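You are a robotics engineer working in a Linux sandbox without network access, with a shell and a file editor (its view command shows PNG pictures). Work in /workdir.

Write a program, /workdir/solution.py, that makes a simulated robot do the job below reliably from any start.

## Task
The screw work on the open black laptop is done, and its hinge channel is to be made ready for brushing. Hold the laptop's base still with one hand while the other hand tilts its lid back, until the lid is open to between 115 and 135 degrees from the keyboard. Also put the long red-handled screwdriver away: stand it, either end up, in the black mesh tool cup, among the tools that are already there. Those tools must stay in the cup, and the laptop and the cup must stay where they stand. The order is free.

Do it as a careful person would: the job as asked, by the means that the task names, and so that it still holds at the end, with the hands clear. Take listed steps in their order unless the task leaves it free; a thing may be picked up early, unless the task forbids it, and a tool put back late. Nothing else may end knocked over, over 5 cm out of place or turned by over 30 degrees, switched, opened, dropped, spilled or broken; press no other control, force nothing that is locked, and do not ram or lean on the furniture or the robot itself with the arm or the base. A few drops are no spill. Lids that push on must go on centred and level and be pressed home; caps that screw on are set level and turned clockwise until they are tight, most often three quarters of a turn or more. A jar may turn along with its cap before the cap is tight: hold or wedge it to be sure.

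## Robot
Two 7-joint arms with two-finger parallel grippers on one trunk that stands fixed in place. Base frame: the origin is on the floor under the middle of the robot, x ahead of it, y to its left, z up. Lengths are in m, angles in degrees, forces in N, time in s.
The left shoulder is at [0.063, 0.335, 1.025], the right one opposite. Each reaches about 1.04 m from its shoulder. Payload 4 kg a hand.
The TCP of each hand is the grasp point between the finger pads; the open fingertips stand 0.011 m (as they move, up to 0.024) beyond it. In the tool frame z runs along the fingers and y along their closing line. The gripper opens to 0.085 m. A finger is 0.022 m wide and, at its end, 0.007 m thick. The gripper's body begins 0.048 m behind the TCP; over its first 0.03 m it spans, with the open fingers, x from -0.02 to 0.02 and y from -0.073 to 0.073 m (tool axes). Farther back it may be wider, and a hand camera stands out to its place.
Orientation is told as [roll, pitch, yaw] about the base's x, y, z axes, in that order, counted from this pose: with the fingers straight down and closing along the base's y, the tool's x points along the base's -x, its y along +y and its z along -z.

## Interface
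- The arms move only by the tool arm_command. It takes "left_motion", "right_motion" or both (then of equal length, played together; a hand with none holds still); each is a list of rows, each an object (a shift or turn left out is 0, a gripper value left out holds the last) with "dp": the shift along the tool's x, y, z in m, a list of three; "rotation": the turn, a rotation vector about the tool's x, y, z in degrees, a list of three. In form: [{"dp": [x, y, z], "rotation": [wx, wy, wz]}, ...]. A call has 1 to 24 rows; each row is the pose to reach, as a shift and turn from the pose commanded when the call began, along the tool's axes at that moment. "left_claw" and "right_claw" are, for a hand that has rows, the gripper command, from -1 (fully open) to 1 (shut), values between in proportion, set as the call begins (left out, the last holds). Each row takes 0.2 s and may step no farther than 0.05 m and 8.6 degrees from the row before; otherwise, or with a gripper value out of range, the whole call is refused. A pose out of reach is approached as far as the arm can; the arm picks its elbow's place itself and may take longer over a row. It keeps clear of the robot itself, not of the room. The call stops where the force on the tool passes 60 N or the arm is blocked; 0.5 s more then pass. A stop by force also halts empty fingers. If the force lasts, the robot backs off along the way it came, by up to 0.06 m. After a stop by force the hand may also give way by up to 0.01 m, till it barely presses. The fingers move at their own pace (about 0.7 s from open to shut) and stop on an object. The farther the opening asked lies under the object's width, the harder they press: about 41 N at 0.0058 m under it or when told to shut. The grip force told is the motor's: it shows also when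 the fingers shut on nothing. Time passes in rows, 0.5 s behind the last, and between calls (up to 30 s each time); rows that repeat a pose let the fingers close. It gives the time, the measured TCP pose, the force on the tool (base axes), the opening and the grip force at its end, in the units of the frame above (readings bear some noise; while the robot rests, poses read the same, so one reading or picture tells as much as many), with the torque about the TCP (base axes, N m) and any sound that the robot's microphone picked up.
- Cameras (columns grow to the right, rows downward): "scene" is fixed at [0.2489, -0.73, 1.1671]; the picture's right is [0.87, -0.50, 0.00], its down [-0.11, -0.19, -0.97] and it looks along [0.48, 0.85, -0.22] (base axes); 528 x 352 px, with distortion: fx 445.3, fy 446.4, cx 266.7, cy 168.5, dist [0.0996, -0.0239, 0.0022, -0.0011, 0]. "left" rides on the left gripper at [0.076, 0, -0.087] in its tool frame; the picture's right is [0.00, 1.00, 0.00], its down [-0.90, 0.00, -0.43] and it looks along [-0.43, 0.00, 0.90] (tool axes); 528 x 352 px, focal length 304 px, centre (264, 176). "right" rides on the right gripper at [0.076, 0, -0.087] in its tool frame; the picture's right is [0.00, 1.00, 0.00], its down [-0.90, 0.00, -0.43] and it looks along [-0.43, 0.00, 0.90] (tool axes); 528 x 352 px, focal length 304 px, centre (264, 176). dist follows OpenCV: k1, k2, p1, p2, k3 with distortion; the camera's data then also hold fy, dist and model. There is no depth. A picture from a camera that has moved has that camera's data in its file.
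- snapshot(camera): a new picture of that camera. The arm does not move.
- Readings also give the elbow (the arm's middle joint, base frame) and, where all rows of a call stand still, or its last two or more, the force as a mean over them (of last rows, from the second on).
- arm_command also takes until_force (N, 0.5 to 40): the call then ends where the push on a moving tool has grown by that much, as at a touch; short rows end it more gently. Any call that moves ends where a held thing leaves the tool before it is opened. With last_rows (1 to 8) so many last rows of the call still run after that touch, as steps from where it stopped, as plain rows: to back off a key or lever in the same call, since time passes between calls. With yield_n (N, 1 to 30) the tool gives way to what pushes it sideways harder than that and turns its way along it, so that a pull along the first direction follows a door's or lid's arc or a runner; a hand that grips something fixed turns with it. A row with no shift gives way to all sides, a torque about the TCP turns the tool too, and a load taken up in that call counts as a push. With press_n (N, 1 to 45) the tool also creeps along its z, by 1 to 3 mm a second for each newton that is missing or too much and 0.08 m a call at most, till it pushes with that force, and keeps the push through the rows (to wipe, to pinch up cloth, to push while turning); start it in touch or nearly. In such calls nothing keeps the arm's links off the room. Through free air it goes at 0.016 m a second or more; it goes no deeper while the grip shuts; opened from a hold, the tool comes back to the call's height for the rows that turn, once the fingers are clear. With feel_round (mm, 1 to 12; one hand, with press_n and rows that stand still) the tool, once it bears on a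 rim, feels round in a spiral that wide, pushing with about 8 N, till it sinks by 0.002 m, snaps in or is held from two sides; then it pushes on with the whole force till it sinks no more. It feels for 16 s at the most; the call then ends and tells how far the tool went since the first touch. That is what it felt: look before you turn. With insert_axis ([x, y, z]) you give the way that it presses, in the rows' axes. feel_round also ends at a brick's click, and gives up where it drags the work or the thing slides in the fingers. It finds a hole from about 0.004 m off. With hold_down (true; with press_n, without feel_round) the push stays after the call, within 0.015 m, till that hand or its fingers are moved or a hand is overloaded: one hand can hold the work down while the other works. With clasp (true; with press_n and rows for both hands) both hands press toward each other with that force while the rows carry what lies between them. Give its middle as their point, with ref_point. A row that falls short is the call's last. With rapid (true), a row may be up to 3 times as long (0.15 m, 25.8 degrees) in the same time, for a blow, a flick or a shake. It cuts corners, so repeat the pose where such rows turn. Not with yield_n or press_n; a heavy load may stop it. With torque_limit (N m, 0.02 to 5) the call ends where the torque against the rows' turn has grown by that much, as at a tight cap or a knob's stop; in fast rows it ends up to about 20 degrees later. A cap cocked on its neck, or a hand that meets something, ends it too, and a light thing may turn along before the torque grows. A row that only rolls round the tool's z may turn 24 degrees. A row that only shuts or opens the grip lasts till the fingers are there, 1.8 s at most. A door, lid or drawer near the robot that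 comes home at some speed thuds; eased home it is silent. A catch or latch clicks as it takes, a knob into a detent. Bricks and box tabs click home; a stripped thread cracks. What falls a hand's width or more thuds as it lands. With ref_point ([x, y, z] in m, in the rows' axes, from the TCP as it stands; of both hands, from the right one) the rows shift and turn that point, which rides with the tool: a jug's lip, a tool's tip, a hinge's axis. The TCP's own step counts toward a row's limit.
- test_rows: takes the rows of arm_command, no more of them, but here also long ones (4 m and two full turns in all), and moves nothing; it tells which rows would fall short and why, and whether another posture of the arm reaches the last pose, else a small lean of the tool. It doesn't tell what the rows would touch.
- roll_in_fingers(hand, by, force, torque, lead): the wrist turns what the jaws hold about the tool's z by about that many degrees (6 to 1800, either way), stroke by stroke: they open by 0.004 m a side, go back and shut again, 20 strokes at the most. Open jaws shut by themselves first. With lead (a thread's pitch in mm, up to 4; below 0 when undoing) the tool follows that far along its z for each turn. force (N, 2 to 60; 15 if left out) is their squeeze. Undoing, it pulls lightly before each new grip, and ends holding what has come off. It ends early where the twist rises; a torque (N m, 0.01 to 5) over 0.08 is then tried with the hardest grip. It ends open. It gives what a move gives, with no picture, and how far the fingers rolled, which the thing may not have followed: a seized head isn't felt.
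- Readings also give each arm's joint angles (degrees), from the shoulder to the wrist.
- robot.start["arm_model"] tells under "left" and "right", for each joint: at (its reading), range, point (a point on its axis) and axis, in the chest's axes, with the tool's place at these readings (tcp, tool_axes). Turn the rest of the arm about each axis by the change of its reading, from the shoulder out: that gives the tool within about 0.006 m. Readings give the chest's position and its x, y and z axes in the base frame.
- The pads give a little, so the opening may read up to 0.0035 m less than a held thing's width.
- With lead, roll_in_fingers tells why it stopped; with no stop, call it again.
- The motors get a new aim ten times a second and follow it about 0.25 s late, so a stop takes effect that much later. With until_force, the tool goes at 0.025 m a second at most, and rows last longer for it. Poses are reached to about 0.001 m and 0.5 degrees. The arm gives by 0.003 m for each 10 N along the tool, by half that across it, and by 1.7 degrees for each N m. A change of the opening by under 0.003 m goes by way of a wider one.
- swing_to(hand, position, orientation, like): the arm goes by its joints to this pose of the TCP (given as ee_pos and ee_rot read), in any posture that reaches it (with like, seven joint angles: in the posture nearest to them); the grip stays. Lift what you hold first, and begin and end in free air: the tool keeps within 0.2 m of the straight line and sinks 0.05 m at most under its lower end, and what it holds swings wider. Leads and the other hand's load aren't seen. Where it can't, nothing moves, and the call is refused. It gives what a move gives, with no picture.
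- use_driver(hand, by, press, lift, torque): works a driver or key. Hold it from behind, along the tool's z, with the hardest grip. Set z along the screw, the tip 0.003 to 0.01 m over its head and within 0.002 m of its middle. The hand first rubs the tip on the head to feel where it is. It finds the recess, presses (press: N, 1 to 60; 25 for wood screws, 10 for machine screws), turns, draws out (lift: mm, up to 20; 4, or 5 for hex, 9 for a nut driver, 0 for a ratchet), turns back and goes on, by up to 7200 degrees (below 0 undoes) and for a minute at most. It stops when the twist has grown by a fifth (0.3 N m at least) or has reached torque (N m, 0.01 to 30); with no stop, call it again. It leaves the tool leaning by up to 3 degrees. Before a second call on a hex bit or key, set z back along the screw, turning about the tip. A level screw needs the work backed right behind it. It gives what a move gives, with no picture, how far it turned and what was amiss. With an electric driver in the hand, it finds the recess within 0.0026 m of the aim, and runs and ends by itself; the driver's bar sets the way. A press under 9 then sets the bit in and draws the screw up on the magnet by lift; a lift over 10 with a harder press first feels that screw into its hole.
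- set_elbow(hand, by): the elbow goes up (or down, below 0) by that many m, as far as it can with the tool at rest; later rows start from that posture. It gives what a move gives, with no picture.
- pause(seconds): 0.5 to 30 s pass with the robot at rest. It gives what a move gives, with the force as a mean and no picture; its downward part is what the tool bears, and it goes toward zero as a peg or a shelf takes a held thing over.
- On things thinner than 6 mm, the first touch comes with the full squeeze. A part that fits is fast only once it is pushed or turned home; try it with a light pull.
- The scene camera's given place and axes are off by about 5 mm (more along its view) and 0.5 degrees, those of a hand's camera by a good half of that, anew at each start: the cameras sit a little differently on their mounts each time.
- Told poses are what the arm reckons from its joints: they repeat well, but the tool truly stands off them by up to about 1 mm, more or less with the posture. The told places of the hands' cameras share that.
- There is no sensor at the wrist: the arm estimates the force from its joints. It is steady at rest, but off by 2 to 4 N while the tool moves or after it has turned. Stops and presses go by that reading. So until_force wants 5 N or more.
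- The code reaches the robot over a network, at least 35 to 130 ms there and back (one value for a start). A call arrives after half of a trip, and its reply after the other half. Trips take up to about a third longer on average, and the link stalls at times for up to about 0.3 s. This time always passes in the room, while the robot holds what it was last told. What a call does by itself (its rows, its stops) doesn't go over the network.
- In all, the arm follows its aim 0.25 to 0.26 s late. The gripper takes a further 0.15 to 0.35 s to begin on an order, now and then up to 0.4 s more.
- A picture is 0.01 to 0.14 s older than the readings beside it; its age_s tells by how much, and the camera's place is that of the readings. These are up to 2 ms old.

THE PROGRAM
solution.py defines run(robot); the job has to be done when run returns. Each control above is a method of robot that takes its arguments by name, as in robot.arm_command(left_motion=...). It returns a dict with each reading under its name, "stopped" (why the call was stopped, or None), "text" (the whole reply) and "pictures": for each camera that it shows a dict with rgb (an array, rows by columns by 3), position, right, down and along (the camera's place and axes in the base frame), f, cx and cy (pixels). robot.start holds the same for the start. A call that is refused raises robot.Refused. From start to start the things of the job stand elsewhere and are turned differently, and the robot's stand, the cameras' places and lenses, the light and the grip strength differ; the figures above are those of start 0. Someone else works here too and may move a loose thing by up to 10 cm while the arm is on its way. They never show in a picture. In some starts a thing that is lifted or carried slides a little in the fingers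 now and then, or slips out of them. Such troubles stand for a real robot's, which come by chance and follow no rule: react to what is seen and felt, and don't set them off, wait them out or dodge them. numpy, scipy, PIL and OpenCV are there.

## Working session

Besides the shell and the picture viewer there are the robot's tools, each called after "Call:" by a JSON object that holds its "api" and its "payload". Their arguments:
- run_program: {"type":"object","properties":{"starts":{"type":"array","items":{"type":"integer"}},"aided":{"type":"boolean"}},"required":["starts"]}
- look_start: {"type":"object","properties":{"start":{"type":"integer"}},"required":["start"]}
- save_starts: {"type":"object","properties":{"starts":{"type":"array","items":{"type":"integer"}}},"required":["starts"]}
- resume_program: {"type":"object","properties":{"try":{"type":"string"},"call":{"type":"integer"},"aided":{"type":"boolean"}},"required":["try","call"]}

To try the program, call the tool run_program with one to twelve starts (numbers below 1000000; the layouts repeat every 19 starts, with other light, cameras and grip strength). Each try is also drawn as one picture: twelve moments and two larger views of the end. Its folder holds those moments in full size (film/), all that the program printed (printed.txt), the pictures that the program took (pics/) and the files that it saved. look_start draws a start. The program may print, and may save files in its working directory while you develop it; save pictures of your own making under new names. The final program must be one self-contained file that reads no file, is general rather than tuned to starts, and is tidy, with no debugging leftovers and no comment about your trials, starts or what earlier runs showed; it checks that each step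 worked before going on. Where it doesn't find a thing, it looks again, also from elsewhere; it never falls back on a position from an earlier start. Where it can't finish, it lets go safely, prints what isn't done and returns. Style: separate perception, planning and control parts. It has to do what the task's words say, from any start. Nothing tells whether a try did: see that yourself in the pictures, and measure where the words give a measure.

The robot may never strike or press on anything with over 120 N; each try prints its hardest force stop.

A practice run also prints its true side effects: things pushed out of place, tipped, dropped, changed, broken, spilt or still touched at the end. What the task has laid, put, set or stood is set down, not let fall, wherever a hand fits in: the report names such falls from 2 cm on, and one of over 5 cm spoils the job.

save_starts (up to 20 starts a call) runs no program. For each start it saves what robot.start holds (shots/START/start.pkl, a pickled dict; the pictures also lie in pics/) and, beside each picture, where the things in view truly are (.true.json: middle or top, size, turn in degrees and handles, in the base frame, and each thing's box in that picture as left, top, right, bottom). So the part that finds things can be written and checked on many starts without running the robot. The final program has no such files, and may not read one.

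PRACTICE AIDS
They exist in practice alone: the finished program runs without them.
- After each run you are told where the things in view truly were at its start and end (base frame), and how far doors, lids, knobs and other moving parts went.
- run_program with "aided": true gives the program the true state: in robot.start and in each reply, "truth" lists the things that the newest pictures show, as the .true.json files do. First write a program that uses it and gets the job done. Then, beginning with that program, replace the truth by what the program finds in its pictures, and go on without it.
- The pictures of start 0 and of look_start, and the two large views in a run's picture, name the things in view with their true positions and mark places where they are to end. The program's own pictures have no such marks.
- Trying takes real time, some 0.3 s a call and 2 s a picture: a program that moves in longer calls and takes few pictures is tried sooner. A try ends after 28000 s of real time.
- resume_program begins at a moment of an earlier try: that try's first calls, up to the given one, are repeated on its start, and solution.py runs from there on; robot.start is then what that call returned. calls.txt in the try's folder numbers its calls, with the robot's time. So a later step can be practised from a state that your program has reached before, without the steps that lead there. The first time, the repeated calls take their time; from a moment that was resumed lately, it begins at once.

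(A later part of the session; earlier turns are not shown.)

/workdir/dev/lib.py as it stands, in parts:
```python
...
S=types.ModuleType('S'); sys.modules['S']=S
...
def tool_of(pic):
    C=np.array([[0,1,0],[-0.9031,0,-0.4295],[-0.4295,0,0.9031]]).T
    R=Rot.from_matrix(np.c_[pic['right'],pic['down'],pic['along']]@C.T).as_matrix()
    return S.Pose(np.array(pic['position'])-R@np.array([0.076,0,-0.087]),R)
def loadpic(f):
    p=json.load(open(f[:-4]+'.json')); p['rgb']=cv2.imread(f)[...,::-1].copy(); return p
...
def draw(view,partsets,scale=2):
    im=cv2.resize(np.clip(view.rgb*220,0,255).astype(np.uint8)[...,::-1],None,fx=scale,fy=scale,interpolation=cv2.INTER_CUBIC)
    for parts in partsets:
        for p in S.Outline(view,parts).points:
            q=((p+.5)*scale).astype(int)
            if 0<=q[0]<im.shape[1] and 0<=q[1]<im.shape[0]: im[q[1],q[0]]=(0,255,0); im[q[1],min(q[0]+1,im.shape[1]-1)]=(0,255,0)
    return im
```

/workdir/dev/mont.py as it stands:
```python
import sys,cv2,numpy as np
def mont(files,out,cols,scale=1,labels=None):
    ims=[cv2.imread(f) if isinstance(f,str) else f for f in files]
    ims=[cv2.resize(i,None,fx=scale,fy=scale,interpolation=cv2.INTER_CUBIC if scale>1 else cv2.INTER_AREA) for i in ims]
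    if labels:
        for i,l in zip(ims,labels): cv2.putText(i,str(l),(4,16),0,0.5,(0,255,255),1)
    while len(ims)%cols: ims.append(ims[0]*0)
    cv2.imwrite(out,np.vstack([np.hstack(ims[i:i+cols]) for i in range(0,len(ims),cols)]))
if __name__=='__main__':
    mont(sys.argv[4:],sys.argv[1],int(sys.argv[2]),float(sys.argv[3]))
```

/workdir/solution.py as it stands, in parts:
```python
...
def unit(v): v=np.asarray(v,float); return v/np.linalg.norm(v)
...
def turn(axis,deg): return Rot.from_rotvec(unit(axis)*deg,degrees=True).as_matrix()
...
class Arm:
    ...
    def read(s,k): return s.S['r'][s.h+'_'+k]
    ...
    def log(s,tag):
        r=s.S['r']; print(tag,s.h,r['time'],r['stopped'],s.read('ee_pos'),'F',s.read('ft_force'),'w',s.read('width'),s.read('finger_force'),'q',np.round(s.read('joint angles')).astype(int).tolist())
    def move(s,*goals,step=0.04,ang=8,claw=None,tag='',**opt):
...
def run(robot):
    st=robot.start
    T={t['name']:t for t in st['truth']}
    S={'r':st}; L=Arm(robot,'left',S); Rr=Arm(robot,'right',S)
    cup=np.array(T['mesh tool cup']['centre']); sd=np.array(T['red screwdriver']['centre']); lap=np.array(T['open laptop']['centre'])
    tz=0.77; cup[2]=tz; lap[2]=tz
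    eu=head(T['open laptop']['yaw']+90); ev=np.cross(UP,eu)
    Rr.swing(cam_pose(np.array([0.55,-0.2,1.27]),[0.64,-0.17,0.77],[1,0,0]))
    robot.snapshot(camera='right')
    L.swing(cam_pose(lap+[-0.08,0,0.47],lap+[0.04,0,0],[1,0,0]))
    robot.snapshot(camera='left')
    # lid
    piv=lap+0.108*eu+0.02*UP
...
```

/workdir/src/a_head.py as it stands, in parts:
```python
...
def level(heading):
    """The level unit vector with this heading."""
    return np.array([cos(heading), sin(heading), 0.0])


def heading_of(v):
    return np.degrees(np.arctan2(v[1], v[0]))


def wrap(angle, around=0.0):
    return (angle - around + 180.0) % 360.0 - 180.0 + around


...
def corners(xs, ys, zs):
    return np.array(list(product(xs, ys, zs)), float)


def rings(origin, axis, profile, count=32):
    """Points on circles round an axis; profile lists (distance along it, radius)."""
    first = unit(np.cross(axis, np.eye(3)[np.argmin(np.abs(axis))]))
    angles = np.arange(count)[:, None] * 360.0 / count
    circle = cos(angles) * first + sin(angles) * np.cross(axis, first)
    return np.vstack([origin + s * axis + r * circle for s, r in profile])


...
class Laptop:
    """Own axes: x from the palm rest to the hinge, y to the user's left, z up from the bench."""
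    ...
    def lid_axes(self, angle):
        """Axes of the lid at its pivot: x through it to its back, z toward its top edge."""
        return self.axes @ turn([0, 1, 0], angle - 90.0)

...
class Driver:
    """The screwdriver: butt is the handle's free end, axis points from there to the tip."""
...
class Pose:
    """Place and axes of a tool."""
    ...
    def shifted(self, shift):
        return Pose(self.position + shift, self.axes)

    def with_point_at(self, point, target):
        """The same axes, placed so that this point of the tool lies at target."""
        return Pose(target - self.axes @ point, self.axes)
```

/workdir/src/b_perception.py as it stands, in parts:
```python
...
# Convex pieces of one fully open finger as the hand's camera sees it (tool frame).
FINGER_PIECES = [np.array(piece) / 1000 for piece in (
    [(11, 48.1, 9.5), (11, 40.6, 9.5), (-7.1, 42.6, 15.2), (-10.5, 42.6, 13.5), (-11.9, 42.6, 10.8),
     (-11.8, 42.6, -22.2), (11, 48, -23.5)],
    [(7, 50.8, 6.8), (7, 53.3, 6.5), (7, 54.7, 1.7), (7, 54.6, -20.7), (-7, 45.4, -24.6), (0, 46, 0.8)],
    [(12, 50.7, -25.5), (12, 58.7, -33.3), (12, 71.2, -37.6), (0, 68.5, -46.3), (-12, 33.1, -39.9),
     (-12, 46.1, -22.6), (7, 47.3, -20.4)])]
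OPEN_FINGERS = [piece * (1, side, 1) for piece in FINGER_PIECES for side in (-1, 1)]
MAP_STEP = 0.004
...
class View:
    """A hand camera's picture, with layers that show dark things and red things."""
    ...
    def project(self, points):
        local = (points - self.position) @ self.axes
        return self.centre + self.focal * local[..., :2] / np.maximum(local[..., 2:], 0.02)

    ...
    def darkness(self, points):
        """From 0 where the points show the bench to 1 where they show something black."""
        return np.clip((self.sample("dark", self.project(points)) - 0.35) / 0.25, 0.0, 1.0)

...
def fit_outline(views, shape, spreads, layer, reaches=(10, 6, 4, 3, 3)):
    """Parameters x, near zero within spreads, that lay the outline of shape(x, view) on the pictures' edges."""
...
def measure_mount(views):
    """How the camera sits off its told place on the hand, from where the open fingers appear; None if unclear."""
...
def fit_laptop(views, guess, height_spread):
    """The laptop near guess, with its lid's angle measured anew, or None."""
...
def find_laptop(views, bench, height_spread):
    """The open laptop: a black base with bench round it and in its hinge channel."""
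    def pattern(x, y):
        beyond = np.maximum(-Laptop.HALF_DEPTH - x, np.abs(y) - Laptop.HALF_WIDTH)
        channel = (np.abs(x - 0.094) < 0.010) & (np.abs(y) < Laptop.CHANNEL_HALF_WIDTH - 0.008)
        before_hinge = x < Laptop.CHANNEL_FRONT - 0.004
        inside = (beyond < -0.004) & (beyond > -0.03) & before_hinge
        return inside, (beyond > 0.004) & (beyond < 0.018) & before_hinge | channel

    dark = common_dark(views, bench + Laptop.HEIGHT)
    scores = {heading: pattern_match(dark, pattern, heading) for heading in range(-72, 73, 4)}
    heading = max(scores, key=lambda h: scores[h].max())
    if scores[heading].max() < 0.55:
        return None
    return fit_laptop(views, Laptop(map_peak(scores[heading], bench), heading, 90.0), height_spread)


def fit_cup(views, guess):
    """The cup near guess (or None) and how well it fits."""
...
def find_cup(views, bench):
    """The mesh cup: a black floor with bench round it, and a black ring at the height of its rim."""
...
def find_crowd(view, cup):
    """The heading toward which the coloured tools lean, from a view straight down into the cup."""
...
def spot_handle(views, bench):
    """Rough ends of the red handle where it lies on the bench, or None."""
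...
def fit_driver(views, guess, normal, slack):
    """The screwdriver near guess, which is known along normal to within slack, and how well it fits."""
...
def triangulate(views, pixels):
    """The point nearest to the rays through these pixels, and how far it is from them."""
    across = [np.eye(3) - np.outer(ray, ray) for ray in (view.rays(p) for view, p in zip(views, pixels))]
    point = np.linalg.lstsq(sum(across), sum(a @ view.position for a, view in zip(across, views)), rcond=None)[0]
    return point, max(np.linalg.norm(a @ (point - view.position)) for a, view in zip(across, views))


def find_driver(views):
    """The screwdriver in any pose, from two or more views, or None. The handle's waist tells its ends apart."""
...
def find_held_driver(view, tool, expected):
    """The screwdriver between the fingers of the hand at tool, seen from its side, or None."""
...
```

```bash
cd /workdir; python3 - <<'E'
import re
s=open('src/b_perception.py').read()
old=s[s.index("FINGER_PIECES = "):s.index("OPEN_FINGERS = ")]
new='''FINGER_PIECES = [np.array(piece) / 1000 for piece in (
    [(11, 48.1, 6.7), (11, 40.6, 6.7), (-7.1, 42.6, 12.4), (-10.5, 42.6, 10.7), (-11.9, 42.6, 8.0),
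     (-11.8, 42.6, -25.0), (11, 48, -26.3)],
    [(7, 50.8, 4.0), (7, 53.3, 3.7), (7, 54.7, -1.1), (7, 54.6, -23.5), (-7, 45.4, -27.4), (0, 46, -2.0)],
    [(12, 50.7, -28.3), (12, 58.7, -36.1), (12, 71.2, -40.4), (0, 68.5, -49.1), (-12, 33.1, -42.7),
     (-12, 46.1, -25.4), (7, 47.3, -23.2)])]
'''
open('src/b_perception.py','w').write(s.replace(old,new))
E
cat > src/c_planning.py <<'E'
# ======================================================================================
# Planning
# ======================================================================================

FULL_OPENING = 0.0853
FINGER_HALF_WIDTH, FINGER_THICKNESS = 0.011, 0.007
CAMERA_PLACE, CAMERA_TILT = np.array([0.076, 0.0, -0.087]), 25.4
LOOK_HEIGHT = 0.39      # a camera this far over the bench keeps its fingers over everything on it
TRAVEL_HEIGHT = 0.27    # the same for the TCP
HOVER = 0.045           # the last look before a grasp is from this far back
LID_GOAL = 125.5
LID_PUSH_RADIUS = 0.197


def fingertip_length(opening):
    """How far the fingertips stand beyond the TCP."""
    return np.interp(opening, [0.0, 0.022, 0.05, FULL_OPENING], [0.024, 0.0237, 0.0208, 0.011])


def fingertip_corners(opening):
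    outer = opening / 2 + FINGER_THICKNESS
    return corners((-FINGER_HALF_WIDTH, FINGER_HALF_WIDTH), (-outer, outer), [fingertip_length(opening)])


def hand_spheres(opening):
    """Middles (tool frame) and radii of spheres that cover the hand, its camera and the wrist."""
    half = opening / 2
    spheres = [(0, 0, -0.095, 0.040), (0, 0, -0.14, 0.045), (0, 0, -0.20, 0.047), (0, 0, -0.26, 0.047),
               (0, 0, -0.31, 0.055), (0.085, 0, -0.10, 0.025), (-0.045, 0, -0.105, 0.028)]
    for side in (-1, 1):
        spheres += [(0, side * (half + 0.004), -0.002, 0.012), (0, side * (half + 0.008), -0.022, 0.014),
                    (0, side * (half + 0.012), -0.042, 0.018), (0, side * 0.047, -0.068, 0.021),
                    (0.06, side * 0.025, -0.16, 0.025)]
    spheres = np.array(spheres)
    return spheres[:, :3], spheres[:, 3]


@dataclass
class Scene:
    """What is known of the bench."""
    bench: float = None
    laptop: Laptop = None
    cup: Cup = None

    def distance(self, points):
        things = [thing.distance(points) for thing in (self.laptop, self.cup) if thing is not None]
        return np.min([points[..., 2] - self.bench, *things], axis=0)

    def clearance(self, pose, opening):
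        middles, radii = hand_spheres(opening)
        return np.min(self.distance(pose.place(middles)) - radii)


class Workspace:
    """Where one arm reaches, and paths through it that keep the last joint in range."""

    COMFORT = 0.965

    def __init__(self, model, chest_position, chest_axes):
        shoulder, elbow, wrist = np.array(model["point"])[[1, 3, 5]]
        self.shoulder = np.array(chest_position) + shoulder @ np.array(chest_axes)
        self.span = np.linalg.norm(elbow - shoulder) + np.linalg.norm(wrist - elbow)
        self.hand_length = np.linalg.norm(model["tcp"] - wrist)
        self.roll_sense = -np.sign(np.dot(model["axis"][6], model["tool_axes"][2]))

    def bearing(self, position):
        return heading_of(position - self.shoulder)

    def stretch(self, pose):
        """The wrist's distance from the shoulder, as a share of the most that it can be."""
        return np.linalg.norm(pose.place([0, 0, -self.hand_length]) - self.shoulder) / self.span

    def eased(self, pose):
        """The pose, leant about its TCP toward the shoulder as far as is needed to reach it."""
        for _ in range(25):
            if self.stretch(pose) <= self.COMFORT:
                break
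            pose = Pose(pose.position, turn(np.cross(pose.axes[:, 2], pose.position - self.shoulder), 2.0) @ pose.axes)
        return pose

    def coordinates(self, pose, last_joint=0.0):
        heading, pitch, roll = pose.angles()
        heading = wrap(heading, self.bearing(pose.position) + self.roll_sense * last_joint)
        return np.append(pose.position, [heading, pitch, roll])

    def path(self, start, last_joint, goals, step, turn_step):
        """Poses from start through the goals, at most step and turn_step apart."""
        poses, here = [], self.coordinates(start, last_joint)
        for there in map(self.coordinates, goals):
            change = there - here
            count = int(max(np.linalg.norm(change[:3]) / step, np.linalg.norm(change[3:]) / turn_step)) + 1
            poses += [Pose.of(c[:3], *c[3:]) for c in np.linspace(here, there, count + 1)[1:]]
            here = there
        return poses

    def look_pose(self, eye, target, heading):
        """The pose that aims the camera at target from eye, or from as near to it as the arm reaches."""
        for _ in range(20):
            along = unit(target - eye)
            right = unit(np.cross(along, level(heading) + UP))
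            axes = np.column_stack([np.cross(right, along), right, along]) @ turn([0, 1, 0], CAMERA_TILT)
            pose = Pose(eye - axes @ CAMERA_PLACE, axes)
            if self.stretch(pose) <= self.COMFORT:
                break
            eye = eye - 0.02 * level(self.bearing(eye))
        return pose


def plan_hold(laptop, space):
    """The pose in which shut fingers touch the palm rest, leaning toward their shoulder."""
    spot = laptop.place(Laptop.PALM_REST)
    for pitch in range(16, 41, 4):
        pose = Pose.of(spot, space.bearing(spot), pitch).with_point_at([-FINGER_HALF_WIDTH, 0, fingertip_length(0)], spot)
        if space.stretch(pose.shifted(0.12 * UP)) <= space.COMFORT:
            return pose
    return None


def plan_push(laptop, angle):
    """The pose in which the leading edge of shut fingers lies on the lid's top frame at this angle."""
    spot = laptop.place(Laptop.PIVOT) + laptop.lid_axes(angle) @ [Laptop.LID_LOW[0], 0.045, LID_PUSH_RADIUS]
    return Pose.of(spot, laptop.heading, 45.0).with_point_at([FINGER_HALF_WIDTH, 0, fingertip_length(0)], spot)


def grasp_pose(driver, along, pitch, roll, opening):
    """Fingers across the handle, camera toward the butt, tips as deep as what it lies on allows."""
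    closing_line = turn(driver.axis, roll) @ unit(np.cross(UP, driver.axis))
    axes = np.column_stack([-driver.axis, closing_line, np.cross(closing_line, driver.axis)]) @ turn([0, 1, 0], pitch)
    drop = -min((fingertip_corners(width) @ axes[2]).min() for width in (opening, 2 * Driver.RADIUS))
    return Pose(driver.at(along) - axes[:, 2] * (Driver.RADIUS - 0.002 - drop) / axes[2, 2], axes)


def plan_grasp(driver, scene, space, view):
    """The best (along, pitch, roll, opening) for grasp_pose, or None."""
    def cost(choice):
        along, pitch, roll, opening = choice
        pose = grasp_pose(driver, *choice)
        hover = pose.shifted(-HOVER * pose.axes[:, 2])
        above = space.eased(hover.shifted(0.10 * UP))
        room = min(scene.clearance(p, opening) for p in (pose, hover, above))
        stretch = max(space.stretch(pose), space.stretch(hover))
        tips = pose.place(fingertip_corners(opening))
        if room < 0.002 or stretch > space.COMFORT + 0.012 or scene.distance(tips).min() < -0.002:
            return np.inf
        return (abs(along - 0.042) / 0.02 + abs(pitch) / 8 + abs(roll) / 5 + (0.048 - opening) / 0.01
                + max(0.012 - room, 0) / 0.003 + max(stretch - space.COMFORT, 0) / 0.006
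                + 4 * np.mean(np.nan_to_num(view.darkness(tips))))

    choices = product((0.028, 0.042, 0.056), range(-18, 31, 6), (-12, -6, 0, 6, 12), (0.048, 0.036))
    least, choice = min((cost(choice), choice) for choice in choices)
    return choice if np.isfinite(least) else None


# Places on the cup's floor to try in turn: distance from the middle and heading, then the screwdriver's
# lean and the heading of that lean. Headings count from the side that the other tools leave free.
SLOTS = [(0.024, -20.0, 12.0, 70.0), (0.026, 20.0, 4.0, 0.0), (0.026, -45.0, 4.0, -45.0), (0.020, 0.0, 6.0, 0.0)]
ENTRY = 0.18            # the tip travels this far over the cup's floor


@dataclass
class Insertion:
    """seated is the hand's pose with the tip on the cup's floor; outward points up the screwdriver."""
    seated: Pose
    outward: np.ndarray

    def raised(self, distance):
        return self.seated.shifted(distance * self.outward)


def plan_insertion(held, slot, scene, space, prefer=None):
    """How to stand the screwdriver (held: in the tool frame) in this slot, or None."""
    radius, heading, lean, lean_heading = slot
    free = scene.cup.crowd + 180.0
    spot = scene.cup.foot + Cup.FLOOR * UP + radius * level(free + heading)
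    outward = cos(lean) * UP + sin(lean) * level(free + lean_heading)
    bearing = space.bearing(spot)
    prefer = bearing + 65.0 if prefer is None else prefer

    def insertion(hand_heading):
        axes = Pose.of(spot, hand_heading, 90.0).axes
        axes = Rotation.align_vectors(-outward, axes @ held.axis)[0].as_matrix() @ axes
        return Insertion(Pose(spot, axes).with_point_at(held.tip, spot), outward)

    def cost(hand_heading):
        plan = insertion(hand_heading)
        poses = [plan.raised(0.03), plan.raised(ENTRY), plan.seated, plan.seated.shifted(-0.05 * plan.seated.axes[:, 2])]
        room = min(scene.clearance(pose, 0.05) for pose in poses)
        if room < 0.002 or max(map(space.stretch, poses)) > space.COMFORT:
            return np.inf
        return abs(wrap(hand_heading - prefer)) / 20 + max(0.018 - room, 0) / 0.004

    least, hand_heading = min((cost(h), h) for h in bearing + np.arange(-60.0, 111.0, 5.0))
    return insertion(hand_heading) if np.isfinite(least) else None


def plan_carry(start, last_joint, goal, held, scene, space):
    """Poses that take the held screwdriver from start to goal, over the tools in the cup."""
    def lifted(pose):
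        for _ in range(3):
            pose = space.eased(pose)
            lowest = pose.place([held.butt, held.tip])[:, 2].min()
            pose = pose.shifted(max(scene.bench + Cup.TOOLS_HEIGHT + 0.015 - lowest, 0) * UP)
        return pose

    top = lifted(start)
    return [top] + [lifted(pose) for pose in space.path(top, last_joint, [goal], 0.05, 15.0)[:-1]] + [goal]


def stands_in_cup(driver, cup):
    """Whether one end is low down in the cup and the screwdriver points upward."""
    low = min(driver.butt, driver.tip, key=lambda end: end[2]) - cup.foot
    return np.linalg.norm(low[:2]) < Cup.RIM_RADIUS + 0.008 and low[2] < 0.04 and abs(driver.axis[2]) > cos(45)


E
cat > src/d_control.py <<'E'
# ======================================================================================
# Control
# ======================================================================================

class Setback(Exception):
    """A step did not work; it may be tried again."""


class Link:
    """The robot and its latest readings."""

    def __init__(self, robot):
        self.robot, self.readings = robot, robot.start

    def call(self, control, **arguments):
        """Runs a control and returns why it stopped, or None."""
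        try:
            self.readings = getattr(self.robot, control)(**arguments)
        except self.robot.Refused as refusal:
            raise Setback(f"the robot refused {control}: {refusal}") from refusal
        return self.readings["stopped"]


class Hand:
    """One arm with its gripper and camera."""

    MAX_ROWS = 24
    TOLD_ZERO = np.diag([-1.0, 1.0, -1.0])

    def __init__(self, link, side):
        self.link, self.side = link, side
        start = link.robot.start
        self.space = Workspace(start["arm_model"][side], start["chest position"], start["chest axes"])
        self.mount_error = None
        self.finger_views = [View(start["pictures"][side], self.pose)] if self.is_open else []

    def reading(self, name):
        return np.array(self.link.readings[f"{self.side}_{name}"], float)

    @property
    def pose(self):
        rotation = Rotation.from_euler("xyz", self.reading("ee_rot"), degrees=True)
        return Pose(self.reading("ee_pos"), rotation.as_matrix() @ self.TOLD_ZERO)

    @property
    def last_joint(self):
        return self.reading("joint angles")[6]

    @property
    def is_open(self):
        return self.reading("width") > FULL_OPENING - 0.002

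    @property
    def holds_handle(self):
        return 0.012 < self.reading("width") < 0.028 and self.reading("finger_force") > 8.0

    def command(self, poses, opening=None, **options):
        here = self.pose
        options[f"{self.side}_motion"] = [
            {"dp": (here.axes.T @ (pose.position - here.position)).tolist(),
             "rotation": Rotation.from_matrix(here.axes.T @ pose.axes).as_rotvec(degrees=True).tolist()}
            for pose in poses]
        if opening is not None:
            options[f"{self.side}_claw"] = float(np.clip(1.0 - 2.0 * opening / FULL_OPENING, -1.0, 1.0))
        return self.link.call("arm_command", **options)

    def move(self, *goals, step=0.035, turn_step=7.0, **options):
        """Goes through the goals and returns why it stopped early, or None."""
        poses = self.space.path(self.pose, self.last_joint, goals, step, turn_step)
        for first in range(0, len(poses), self.MAX_ROWS):
            stopped = self.command(poses[first:first + self.MAX_ROWS], **options)
            if stopped:
                return stopped
        return None

    def travel(self, *goals, **options):
        """A move that has to arrive."""
        stopped = self.move(*goals, **options)
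        if stopped:
            raise Setback(f"the {self.side} hand was stopped: {stopped}")
        if np.linalg.norm(self.pose.position - goals[-1].position) > 0.012:
            raise Setback(f"the {self.side} hand fell short of its aim")

    def stay(self, rows, **options):
        return self.command([self.pose] * rows, **options)

    def rise_to(self, height, **options):
        """Straight up, if the TCP is lower than that."""
        pose = self.pose
        if pose.position[2] < height - 0.02:
            heights = np.linspace(pose.position[2], height, 5)[1:]
            self.travel(*[self.space.eased(pose.shifted((z - pose.position[2]) * UP)) for z in heights], **options)

    def look(self):
        picture = self.link.robot.snapshot(camera=self.side)["pictures"][self.side]
        if self.mount_error is None and self.is_open:
            self.finger_views.append(View(picture, self.pose))
            self.mount_error = measure_mount(self.finger_views)
        return View(picture, self.pose, np.zeros(4) if self.mount_error is None else self.mount_error)

    def go_to_look(self, eye, target, heading=0.0):
        self.travel(self.space.look_pose(np.asarray(eye, float), np.asarray(target, float), heading),
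                    opening=FULL_OPENING)

    def look_from(self, eye, target, heading=0.0):
        self.go_to_look(eye, target, heading)
        return self.look()


E
cat > src/e_job.py <<'E'
# ======================================================================================
# The job
# ======================================================================================

# Camera places and aims for a general look at the bench; the first of each is the hand's resting place.
LOOKOUTS = {
    "right": [((0.54, -0.20, 1.27), (0.66, -0.17, 0.77)), ((0.62, -0.36, 1.25), (0.70, -0.36, 0.77)),
              ((0.68, -0.12, 1.25), (0.84, -0.10, 0.77)), ((0.48, -0.04, 1.25), (0.60, 0.02, 0.77))],
    "left": [((0.54, 0.26, 1.27), (0.68, 0.14, 0.77)), ((0.60, 0.10, 1.27), (0.72, 0.04, 0.77)),
             ((0.46, 0.30, 1.27), (0.62, 0.28, 0.77))],
}
HOLD_FORCE = 15.0
LID_ACCEPTED = (119.0, 132.0)
ATTEMPTS = 5


class Job:
    def __init__(self, robot):
        link = Link(robot)
        self.left, self.right = Hand(link, "left"), Hand(link, "right")
        self.scene = Scene()
        self.held = None        # the screwdriver in the right tool's frame
        self.picked_at = None   # the right hand's pose when it took the screwdriver

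    # ---- looking round ----

    def rest(self, hand):
        if self.scene.bench is not None:
            hand.rise_to(self.scene.bench + TRAVEL_HEIGHT)
        hand.go_to_look(*LOOKOUTS[hand.side][0])

    def search(self, name, find, hands):
        """Looks from one lookout after another till find(views) gives an answer."""
        views = []
        for hand in hands:
            self.rest(hand)
            views.append(hand.look())
        found = find(views)
        for hand in hands:
            for lookout in LOOKOUTS[hand.side][1:]:
                if found is None:
                    views.append(hand.look_from(*lookout))
                    found = find(views[-2:])
                    self.rest(hand)
        if found is None:
            raise Setback(f"the {name} was not found")
        return found

    def find_bench(self):
        if self.scene.bench is None:
            self.scene.bench = self.search("bench", find_bench_height, [self.right, self.left])

    # ---- the lid ----

    def watch_laptop(self, laptop):
        """Measures the laptop from over its left side, where the left hand is clear of the right arm."""
        view = self.left.look_from(laptop.place(np.array([-0.06, 0.12, 0.50])),
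                                   laptop.place(np.array([0.075, 0.02, 0.05])), laptop.heading)
        return fit_laptop([view], laptop, 0.01) or find_laptop([view], self.scene.bench, 0.01)

    def locate_laptop(self):
        laptop = self.scene.laptop and self.watch_laptop(self.scene.laptop)
        if laptop is None:
            rough = self.search("open laptop", lambda views: find_laptop(views, self.scene.bench, 0.02),
                                [self.left, self.right])
            laptop = self.watch_laptop(rough)
        if laptop is None:
            raise Setback("the laptop could not be measured")
        self.scene.laptop, self.scene.bench = laptop, laptop.foot[2]
        return laptop

    def hold_base(self, laptop):
        """Presses the right hand on the palm rest, and corrects the laptop's place by that touch."""
        hand = self.right
        touch = plan_hold(laptop, hand.space)
        if touch is None:
            raise Setback("the palm rest is out of reach")
        hand.travel(hand.space.eased(touch.shifted(TRAVEL_HEIGHT * UP)), touch.shifted(0.12 * UP),
                    touch.shifted(0.03 * UP), opening=0.0)
        view = self.left.look()
        again = fit_laptop([view], laptop, 0.002)
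        if again is None or np.linalg.norm(again.foot - laptop.foot) > 0.008 or abs(again.heading - laptop.heading) > 3:
            raise Setback("the laptop is no longer where it was seen")
        if not hand.move(touch.shifted(-0.015 * UP), step=0.0015, until_force=7.0):
            raise Setback("the palm rest was not felt")
        hand.stay(5, press_n=HOLD_FORCE, hold_down=True, insert_axis=(-hand.pose.axes[2]).tolist())
        higher = hand.pose.position[2] - touch.position[2]
        if abs(higher) > 0.012:
            raise Setback("the right hand does not rest on the palm rest")
        self.check_hold()
        self.scene.bench += higher
        felt = Laptop(laptop.foot + higher * UP, laptop.heading, laptop.angle)
        self.scene.laptop = fit_laptop([view], felt, 0.0003) or felt

    def check_hold(self):
        if self.right.reading("ft_force")[2] < HOLD_FORCE / 2:
            raise Setback("the right hand does not press on the base")

    def push_lid(self, laptop, goal):
        """Pushes the lid from its angle to goal with the left hand, checking the hold on the way."""
        hand = self.left
        angles = np.arange(goal, laptop.angle - 9.0, -1.0)[::-1]
        before = plan_push(laptop, angles[0])
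        hand.travel(before.shifted(0.06 * UP), opening=0.0)
        try:
            hand.travel(before, step=0.005, until_force=12.0)
            for part in np.array_split(angles[1:], 4):
                self.check_hold()
                hand.travel(*[plan_push(laptop, angle) for angle in part], until_force=20.0)
        finally:
            back = hand.pose.shifted(-0.04 * hand.pose.axes[:, 2])
            hand.move(back, step=0.01)
            hand.move(back.shifted(0.06 * UP))

    def tilt_lid(self):
        """One attempt at the lid; says whether it now stands as asked."""
        self.find_bench()
        laptop = self.locate_laptop()
        if laptop.angle < LID_ACCEPTED[0]:
            self.hold_base(laptop)
            self.push_lid(Laptop(self.scene.laptop.foot, self.scene.laptop.heading, laptop.angle), LID_GOAL)
            self.rest(self.left)
            self.right.travel(self.right.pose.shifted(0.03 * UP), step=0.01)
            self.rest(self.right)
            before, laptop = self.scene.laptop, self.locate_laptop()
            print(f"The base moved by {1000 * np.linalg.norm((laptop.foot - before.foot)[:2]):.0f} mm.")
        print(f"The lid stands at {laptop.angle:.0f} degrees.")
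        return LID_ACCEPTED[0] <= laptop.angle <= LID_ACCEPTED[1]

    # ---- the screwdriver ----

    def locate_cup(self):
        rough = self.search("tool cup", lambda views: find_cup(views, self.scene.bench), [self.right, self.left])
        for _ in range(3):
            view = self.right.look_from(rough.foot + LOOK_HEIGHT * UP, rough.foot)
            cup = fit_cup([view], rough)[0] or find_cup([view], self.scene.bench)
            if cup is None:
                break
            if np.linalg.norm(cup.foot - rough.foot) < 0.015:
                crowd = find_crowd(view, cup)
                self.scene.cup = Cup(cup.foot, self.right.space.bearing(cup.foot) + 180.0 if crowd is None else crowd)
                return
            rough = cup
        raise Setback("the cup could not be measured")

    def locate_driver(self):
        """The screwdriver and a view of it, from two looks across it."""
        ends = self.search("red screwdriver", lambda views: spot_handle(views, self.scene.bench), [self.right])
        middle, across = ends.mean(axis=0), unit(np.cross(ends[1] - ends[0], UP))
        views = [self.right.look_from(middle + LOOK_HEIGHT * UP + offset * across, middle) for offset in (-0.05, 0.05)]
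        driver = find_driver(views)
        if driver is None:
            raise Setback("the screwdriver could not be measured")
        return driver, views[-1]

    def pick_driver(self):
        hand = self.right
        driver, view = self.locate_driver()
        choice = plan_grasp(driver, self.scene, hand.space, view) if abs(driver.axis[2]) < sin(35) else None
        if choice is None:
            raise Setback("the screwdriver lies where the hand cannot take it")
        opening = choice[-1]
        grasp = grasp_pose(driver, *choice)
        hover = grasp.shifted(-HOVER * grasp.axes[:, 2])
        above = hover.shifted((self.scene.bench + TRAVEL_HEIGHT - hover.position[2]) * UP)
        hand.travel(hand.space.eased(above), hand.space.eased(hover.shifted(0.10 * UP)), opening=opening)
        hand.travel(hover, step=0.02)
        again, support = fit_driver([hand.look()], driver, UP, 0.001)
        if support < 0.4 or np.linalg.norm(again.middle - driver.middle) > 0.008:
            raise Setback("the screwdriver is no longer where it was seen")
        driver = again
        grasp = grasp_pose(driver, *choice)
        hand.travel(grasp.shifted(-0.025 * grasp.axes[:, 2]), step=0.01)
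        if hand.move(grasp, step=0.002, until_force=8.0):
            if np.linalg.norm(hand.pose.position - grasp.position) > 0.005:
                raise Setback("the fingers met something beside the screwdriver")
            hand.travel(hand.pose.shifted(0.002 * UP))
        hand.stay(4, opening=0.0)
        if not hand.holds_handle:
            raise Setback("the fingers did not close on the handle")
        self.picked_at = pose = hand.pose
        flat = np.array([1.0, 0.0, 1.0])
        self.held = Driver((driver.butt - pose.position) @ pose.axes * flat, unit(driver.axis @ pose.axes * flat))
        hand.travel(pose.shifted(-HOVER * pose.axes[:, 2]), step=0.012)
        self.check_grip()

    def check_grip(self):
        if not self.right.holds_handle:
            raise Setback("the screwdriver slipped out of the fingers")

    def watch_cup(self, nearer=0.0):
        """A view of the cup and of the space over it from the left hand's side."""
        foot = self.scene.cup.foot
        heading = self.left.space.bearing(foot)
        return self.left.look_from(foot - (0.34 - nearer) * level(heading) + 0.38 * UP, foot + 0.19 * UP, heading)

    def remeasure(self, view):
        """Updates the screwdriver's place in the hand and the cup's place; gives the larger of their changes."""
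        self.check_grip()
        pose, cup = self.right.pose, self.scene.cup
        seen = find_held_driver(view, pose, Driver(pose.place(self.held.butt), pose.axes @ self.held.axis))
        now = fit_cup([view], cup)[0] or find_cup([view], self.scene.bench)
        if seen is None or now is None:
            return None
        held = Driver((seen.butt - pose.position) @ pose.axes, seen.axis @ pose.axes)
        change, self.held = np.linalg.norm(held.tip - self.held.tip), held
        cup_change = np.linalg.norm(now.foot - cup.foot)
        print("DBG remeasure", np.round(held.tip, 4), round(change, 4), np.round(now.foot - cup.foot, 4))
        if cup_change > 0.008:
            self.scene.cup = Cup(now.foot, cup.crowd)
            change = max(change, cup_change)
        return change

    def look_at_work(self):
        for nearer in (0.0, 0.05, -0.04):
            change = self.remeasure(self.watch_cup(nearer))
            if change is not None:
                return change
        raise Setback("the screwdriver and the cup could not be seen together")

    def insertion(self, slot, prefer=None):
        plan = plan_insertion(self.held, slot, self.scene, self.right.space, prefer)
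        if plan is None:
            raise Setback("the hand cannot stand the screwdriver in the cup from this grip")
        return plan

    def line_up(self, slot):
        """Brings the tip to just over the rim, in line with the slot, and sees that it is there."""
        hand = self.right
        for _ in range(4):
            plan = self.insertion(slot, hand.pose.angles()[0])
            hand.travel(plan.raised(ENTRY), step=0.01, turn_step=3.0)
            hand.travel(plan.raised(Cup.HEIGHT + 0.02), step=0.005, until_force=8.0)
            if self.look_at_work() < 0.006:
                plan = self.insertion(slot, hand.pose.angles()[0])
                hand.travel(plan.raised(Cup.HEIGHT + 0.015), step=0.005, turn_step=2.0)
                return plan
            hand.travel(plan.raised(ENTRY), step=0.01)
        raise Setback("the screwdriver could not be lined up with the cup")

    def lower_into_cup(self, plan):
        """Feels down to the cup's floor; says whether the tip got there."""
        hand = self.right
        if not hand.move(plan.raised(0.012), step=0.0025, until_force=6.0):
            hand.move(plan.raised(-0.006), step=0.001, until_force=6.0)
        self.check_grip()
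        left = (hand.pose.position - plan.seated.position) @ plan.outward
        print("DBG left", round(left, 4))
        return left < 0.008

    def stand_driver(self):
        hand = self.right
        plan = self.insertion(SLOTS[0])
        hand.travel(*plan_carry(hand.pose, hand.last_joint, plan.raised(ENTRY), self.held, self.scene, hand.space),
                    step=0.025)
        self.look_at_work()
        for slot in SLOTS:
            plan = self.line_up(slot)
            if self.lower_into_cup(plan):
                self.release()
                return
            hand.travel(plan.raised(ENTRY), step=0.008)
        raise Setback("the tip did not get down to the cup's floor")

    def release(self):
        hand = self.right
        hand.stay(4, opening=0.032)
        hand.stay(3, opening=0.046)
        self.held = None
        hand.travel(hand.pose.shifted(-0.07 * hand.pose.axes[:, 2]), step=0.01)
        hand.rise_to(self.scene.bench + TRAVEL_HEIGHT)

    def driver_is_stowed(self):
        foot = self.scene.cup.foot
        heading = self.right.space.bearing(foot) + 60.0
        views = [self.right.look_from(foot - 0.20 * level(heading) + LOOK_HEIGHT * UP, foot + 0.10 * UP, heading),
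                 self.watch_cup()]
        driver, cup = find_driver(views), fit_cup(views, self.scene.cup)[0]
        if driver is None or cup is None:
            return False
        print("DBG final tip", np.round(driver.tip - cup.foot, 4), "mid", np.round(driver.at(0.1035) - cup.foot, 4), "tilt", np.degrees(np.arccos(-driver.axis[2])).round(1), np.round(cup.foot - foot, 4))
        return stands_in_cup(driver, cup)

    def stow_driver(self):
        """One attempt at the screwdriver; says whether it now stands in the cup."""
        self.find_bench()
        self.locate_cup()
        self.pick_driver()
        self.stand_driver()
        return self.driver_is_stowed()

    # ---- setbacks ----

    def put_back(self):
        """Lays the held screwdriver down where it was taken."""
        hand, place = self.right, self.picked_at
        hover = place.shifted(-HOVER * place.axes[:, 2])
        hand.travel(*plan_carry(hand.pose, hand.last_joint, hand.space.eased(hover.shifted(0.14 * UP)), self.held,
                                self.scene, hand.space), hover, step=0.02)
        hand.move(place.shifted(-0.004 * UP), step=0.002, until_force=6.0)
        hand.stay(4, opening=0.04)
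        self.held = None

    def clear_hands(self):
        """Lets go safely and takes both hands to their resting places."""
        self.rest(self.left)
        if self.held is not None and self.right.holds_handle:
            self.put_back()
        elif self.right.holds_handle:
            self.right.stay(4, opening=0.04)
        self.held = None
        self.rest(self.right)

    def persist(self, attempt):
        for _ in range(ATTEMPTS):
            done = False
            try:
                done = attempt()
            except Setback as setback:
                print(f"Setback: {setback}.")
            try:
                self.clear_hands()
            except Setback as setback:
                print(f"Setback while clearing the hands: {setback}.")
            if done:
                return True
        return False


def run(robot):
    job = Job(robot)
    steps = {"tilting the lid back": job.tilt_lid, "standing the screwdriver in the cup": job.stow_driver}
    undone = [name for name, attempt in steps.items() if not job.persist(attempt)]
    print("Not done: " + " and ".join(undone) + "." if undone else "Done.")
E
cat > dev/debug_tail.py <<'E'


_call = Link.call
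def _logged(self, control, **a):
    s = _call(self, control, **a)
    r = self.readings
    h = 'left' if 'left_motion' in a else 'right'
    LOG.write(f"{r['time']} {h[0]} n{len(a.get(h+'_motion',[]))} {[k for k in a if 'motion' not in k]} {r[h+'_ee_pos']} {r[h+'_ee_rot']} F{r[h+'_ft_force']} w{r[h+'_width']} g{r[h+'_finger_force']} q{np.round(r[h+'_joint angles']).astype(int).tolist()} {s or ''} {[l for l in r['text'].splitlines() if not l.startswith(('left','right','chest','time','stopped'))] or ''}\n"); LOG.flush()
    return s
Link.call = _logged
_look = Hand.look
def _looked(self):
    v = _look(self)
    LOG.write(f"look {self.side} {self.mount_error}\n"); LOG.flush()
    return v
Hand.look = _looked
_run = run
def run(robot):
    global LOG
    LOG = open('log.txt', 'w')
    _run(robot)
E
cat > dev/build.sh <<'E'
#!/bin/bash
cd /workdir
if [ "$1" = final ]; then cat src/*.py | grep -v '"DBG' > solution.py; else cat src/*.py dev/debug_tail.py $2 > solution.py; fi
python3 -m py_compile solution.py && wc -l solution.py; rm -rf __pycache__
E
chmod +x dev/build.sh; dev/build.sh
cat > dev/t2.py <<'E'
from lib import *
d,T=start(0)
sp=S.Workspace(d['arm_model']['right'],d['chest position'],d['chest axes']); print(sp.shoulder,sp.span,sp.hand_length,sp.roll_sense)
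print(sp.look_pose(np.array([.6,-.2,1.25]),np.array([.6,-.2,.77]),0).angles())
for dx,dy in [(0,0),(0,.1),(-.1,0),(-.1,.05),(0.08,0.1)]:
    o=np.array([dx,dy,0])
    sc=S.Scene(.77,S.Laptop(np.array([.68,.126,.77])+o,-1,125),S.Cup(np.array([.69,-.27,.77])+o,195))
    dr=S.Driver(np.array([.7465,-.13,.7795])+o,np.array([-1.,0,0]))
    p=d['pictures']['right']; v=S.View(p,tool_of(p))
    t=time.time(); ch=S.plan_grasp(dr,sc,sp,v); g=S.grasp_pose(dr,*ch); print(ch,g.position,g.angles(),sp.stretch(g),time.time()-t)
    held=S.Driver((dr.butt-g.position)@g.axes,dr.axis@g.axes)
    pl=S.plan_insertion(held,S.SLOTS[0],sc,sp); print('  ins',pl.seated.position,pl.seated.angles(),sc.clearance(pl.seated,.05),sp.stretch(pl.seated))
    print('  hold',S.plan_hold(sc.laptop,sp).angles())
    if dy==.1 and dx==0:
        for q in S.plan_carry(g.shifted(.045*S.UP),-15,pl.raised(S.ENTRY),held,sc,sp): print('    ',q.position,q.angles().round(),round(sp.stretch(q),3),q.place(held.tip))
# check the hand's spheres against a picture
p=loadpic('/workdir/runs/003_start0/pics/058_left.png'); v=S.View(p,tool_of(p))
w=S.level(85); ax=-S.UP*S.cos(12)-w*S.sin(12); pose=S.Pose.of([0.7156,-0.2565,0.9371],85,78)
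im=cv2.resize(p['rgb'][...,::-1],None,fx=2,fy=2); im=(255*(im/255.)**.6).astype(np.uint8)
m,r=S.hand_spheres(.022)
for a,b in zip(pose.place(m),r):
    cv2.circle(im,tuple((2*v.project(a)).astype(int)),int(2*304*b/((a-v.position)@v.axes[:,2])),(0,255,0),1)
cv2.imwrite('/workdir/dev/a.png',im[:500,300:])
E
cd dev; python3 t2.py
```

```text
1234 solution.py
[ 0.0574 -0.3346  1.0248] 0.7351732048841328 0.30950008077543373 1.0
[-0.  25.4  0. ]
(0.042, 0, 0, 0.048) [ 0.7045 -0.13    0.7957] [-0. -0.  0.] 0.9295735604556674 0.23530268669128418
  ins [ 0.7075 -0.225   0.9328] [-55.1836  99.1893  -7.7507] 0.003285871543984178 0.8252608952593111
  hold [34.2537 16.      0.    ]
(0.042, 6, 0, 0.048) [ 0.7027 -0.03    0.7968] [-0.  6.  0.] 0.9372706594141549 0.2536609172821045Traceback (most recent call last):
  File "/workdir/dev/t2.py", line 12, in <module>
    pl=S.plan_insertion(held,S.SLOTS[0],sc,sp); print('  ins',pl.seated.position,pl.seated.angles(),sc.clearance(pl.seated,.05),sp.stretch(pl.seated))
                                                              ^^^^^^^^^
AttributeError: 'NoneType' object has no attribute 'seated'
```

View /workdir/dev/a.png

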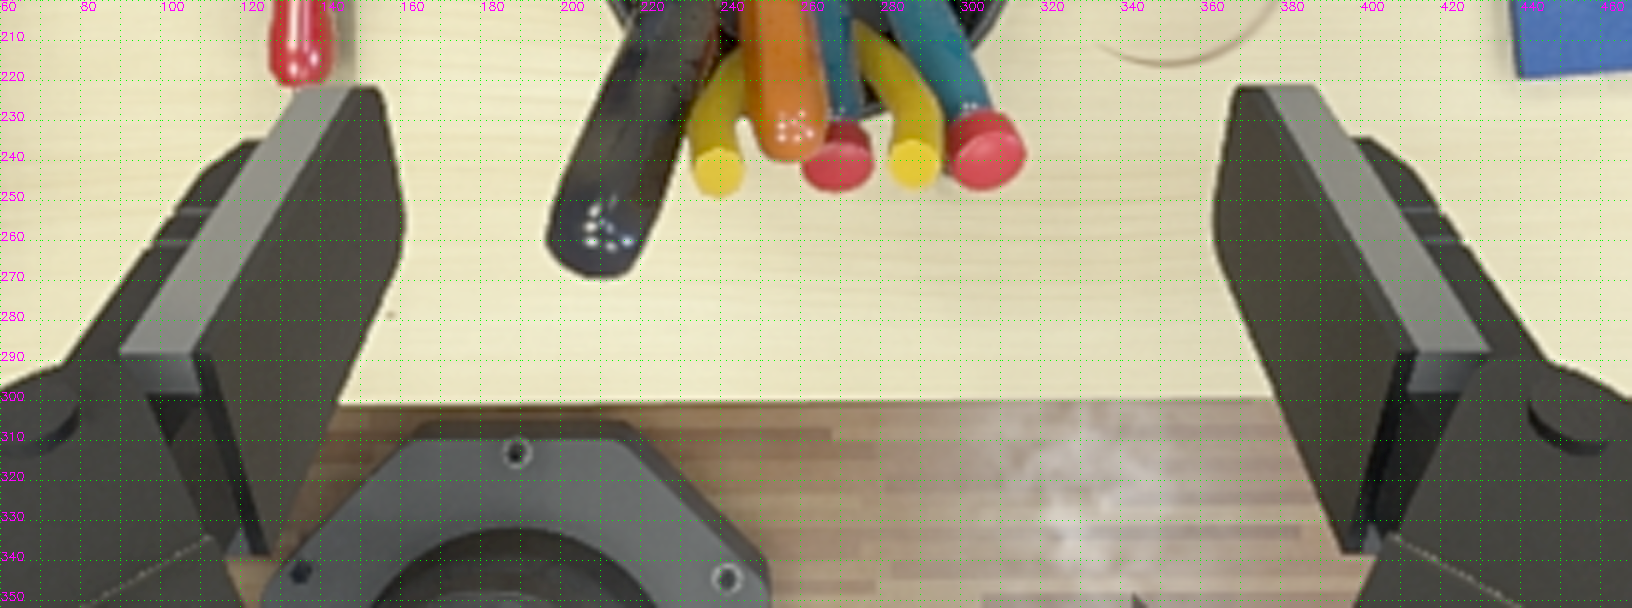

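```bash
cd /workdir/dev; cat > t3.py <<'E'
from lib import *
p=loadpic('/workdir/runs/003_start0/pics/058_left.png'); 
e=S.measure_mount([S.View(p,tool_of(p))]); print(e)
ims=[]
for f,pos in (('058',[0.7156,-0.2565,0.9371]),('053',[0.7174, -0.2381, 1.0226])):
    p=loadpic(f'/workdir/runs/003_start0/pics/{f}_left.png'); v=S.View(p,tool_of(p),e)
    pose=S.Pose.of(pos,85,78)
    im=cv2.resize(p['rgb'][...,::-1],None,fx=3,fy=3,interpolation=cv2.INTER_CUBIC); im=(255*(im/255.)**.6).astype(np.uint8)
    m,r=S.hand_spheres(.022)
    for a,b in zip(pose.place(m),r):
        cv2.circle(im,tuple((3*v.project(a)+1.5).astype(int)),int(3*304*b/((a-v.position)@v.axes[:,2])),(0,255,0),1)
    ims.append(im[:800,450:1250])
cv2.imwrite('/workdir/dev/a.png',np.hstack(ims))
sh=pickle.load(open('/workdir/runs/002_start0/shots.pkl','rb'))
V=[S.View(q,tool_of(q)) for c,q in sh]
pts={'black':[(316,915-528),(1104-792,950-528)],'yel1':[(359,891-528),(1153-792,933-528)],'yel2':[(433,889-528),(1229-792,930-528)],'teal1':[(460,884-528),(1257-792,912-528)],'orange':[(386,878-528),(1181-792,901-528)],'grey':[(305,799-528),(1095-792,815-528)]}
for k,(a,b) in pts.items():
    q,m=S.triangulate([V[2],V[3]],[np.array(a)/1.5-.5,np.array(b)/1.5-.5]); q=q-[.69,-.27,.77]; print(k,q,round(m,4),round(np.hypot(*q[:2]),3),round(S.heading_of(q)))
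c=S.find_cup([V[2]],.77); print(c, S.find_crowd(V[2],c))
E
python3 t3.py
```

```text
[-0.0005  0.0071 -0.0001  0.0788]
black [-0.0513  0.0346  0.1453] 0.0008 0.062 146
yel1 [-0.039   0.0144  0.1552] 0.0001 0.042 160
yel2 [-0.0389 -0.0154  0.1528] 0.0003 0.042 -158
teal1 [-0.0415 -0.0298  0.1297] 0.0002 0.051 -144
orange [-0.0403  0.0043  0.1204] 0.0001 0.041 174
grey [-0.0021  0.0451  0.1096] 0.0003 0.045 93Traceback (most recent call last):
  File "/workdir/dev/t3.py", line 19, in <module>
    c=S.find_cup([V[2]],.77); print(c, S.find_crowd(V[2],c))
                                       ~~~~~~~~~~~~^^^^^^^^
  File "solution", line 478, in find_crowd
AttributeError: 'NoneType' object has no attribute 'foot'
```

View /workdir/dev/a.png

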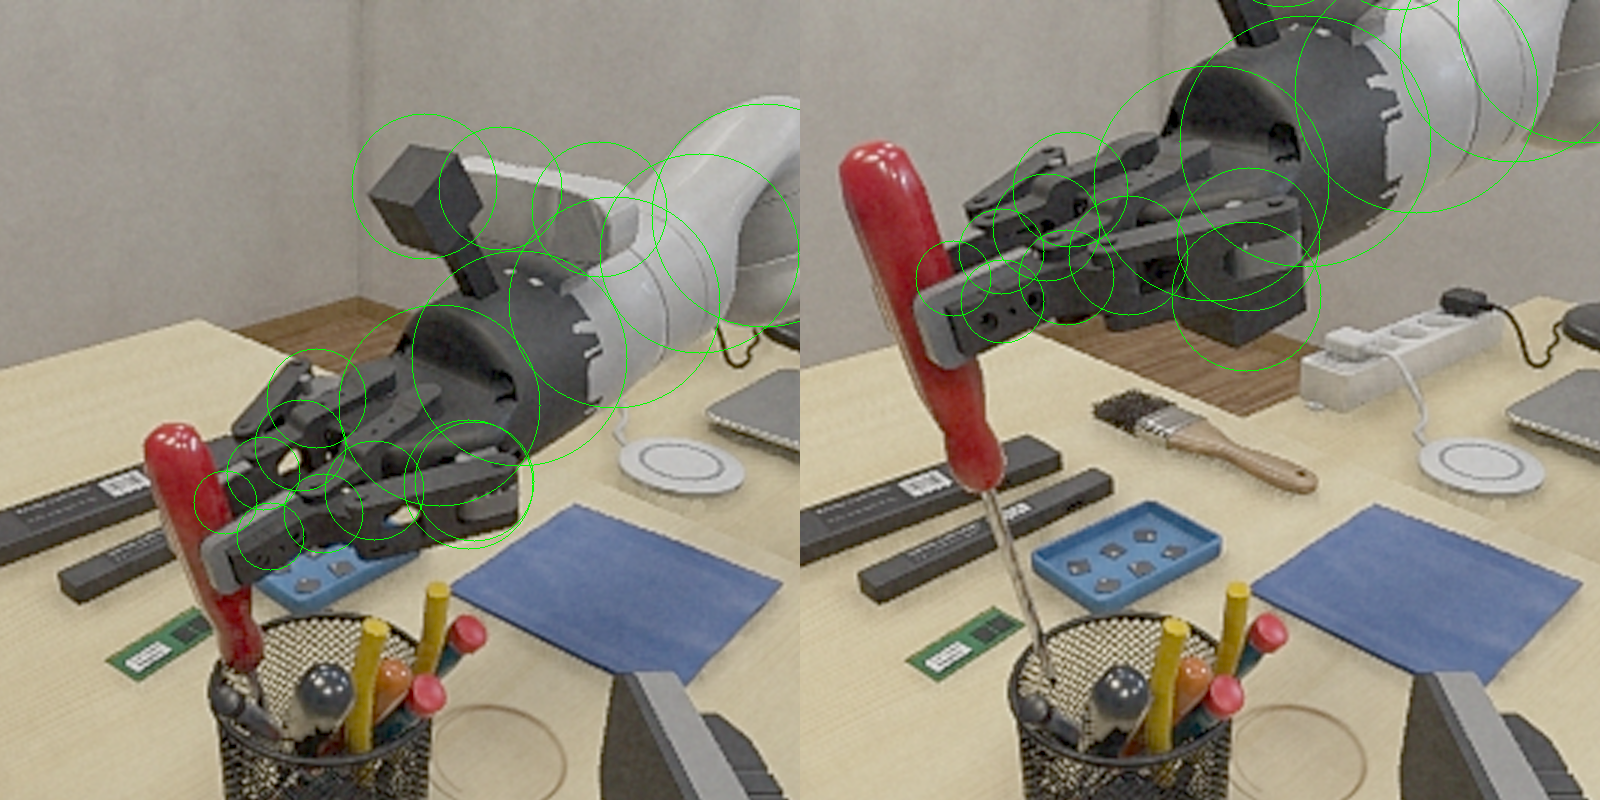

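```bash
cd /workdir/dev; cat > t3.py <<'E'
from lib import *
sh=pickle.load(open('/workdir/runs/002_start0/shots.pkl','rb'))
er=S.measure_mount([S.View(q,tool_of(q)) for c,q in sh[:4] if c=='right']); el=S.measure_mount([S.View(q,tool_of(q)) for c,q in sh if c=='left']); print(er,el)
V=[S.View(q,tool_of(q),er if c=='right' else el) for c,q in sh[:-1]]
p=loadpic('/workdir/runs/003_start0/pics/049_left.png'); V.append(S.View(p,tool_of(p),el))
foot=np.array([.69,-.27,.77])
def shape(x,v): return [S.rings(foot+[x[0],x[1],0],S.UP,[(0.002,0.04+x[2]),(0.099+x[4],0.044+x[3])],48)]
for idx in ([2],[3],[0],[5],[8],[0,2,3,4,5,6,8]):
    x,s=S.fit_outline([V[i] for i in idx],shape,[.01,.01,.003,.003,.002],'dark'); print(idx,x,round(s,2),S.fit_cup([V[i] for i in idx],S.Cup(foot)))
ims=[]
for i in (2,5,8):
    im=draw(V[i],[shape(x,0)],3); c=(V[i].project(foot+[0,0,.05])*3).astype(int); y0=max(c[1]-300,0); ims.append(im[min(y0,456):,c[0]-260:c[0]+260][:600])
cv2.imwrite('a.png',np.hstack(ims))
print(S.find_crowd(V[2],S.Cup(foot)))
E
python3 t3.py
```

```text
[ 0.      0.0008 -0.0029  0.0974] [-0.0006  0.0071  0.0001  0.069 ]
[2] [-0.0003  0.0002  0.      0.0005  0.    ] 0.77 (Cup(foot=array([ 0.6902, -0.2699,  0.77  ]), crowd=None), np.float64(0.671743941253609))
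[3] [-0.0002  0.0004 -0.      0.0006  0.0001] 0.75 (Cup(foot=array([ 0.6905, -0.2696,  0.77  ]), crowd=None), np.float64(0.6611030532298017))
[0] [-0.0002  0.0007  0.0024  0.0002  0.0002] 0.84 (Cup(foot=array([ 0.6898, -0.2693,  0.77  ]), crowd=None), np.float64(0.7137168500597564))
[5] [ 0.0009 -0.0006  0.0017 -0.0024  0.0025] 0.78 (None, np.float64(0.4127912065379558))
[8] [-0.0001 -0.0013  0.0021 -0.0008  0.0032] 0.82 (Cup(foot=array([ 0.6884, -0.2701,  0.77  ]), crowd=None), np.float64(0.5652784056600613))
[0, 2, 3, 4, 5, 6, 8] [0.     0.0004 0.0023 0.0001 0.0016] 0.62 (Cup(foot=array([ 0.6904, -0.2698,  0.77  ]), crowd=None), np.float64(0.4845145285713691))
-174.83669318562644
```

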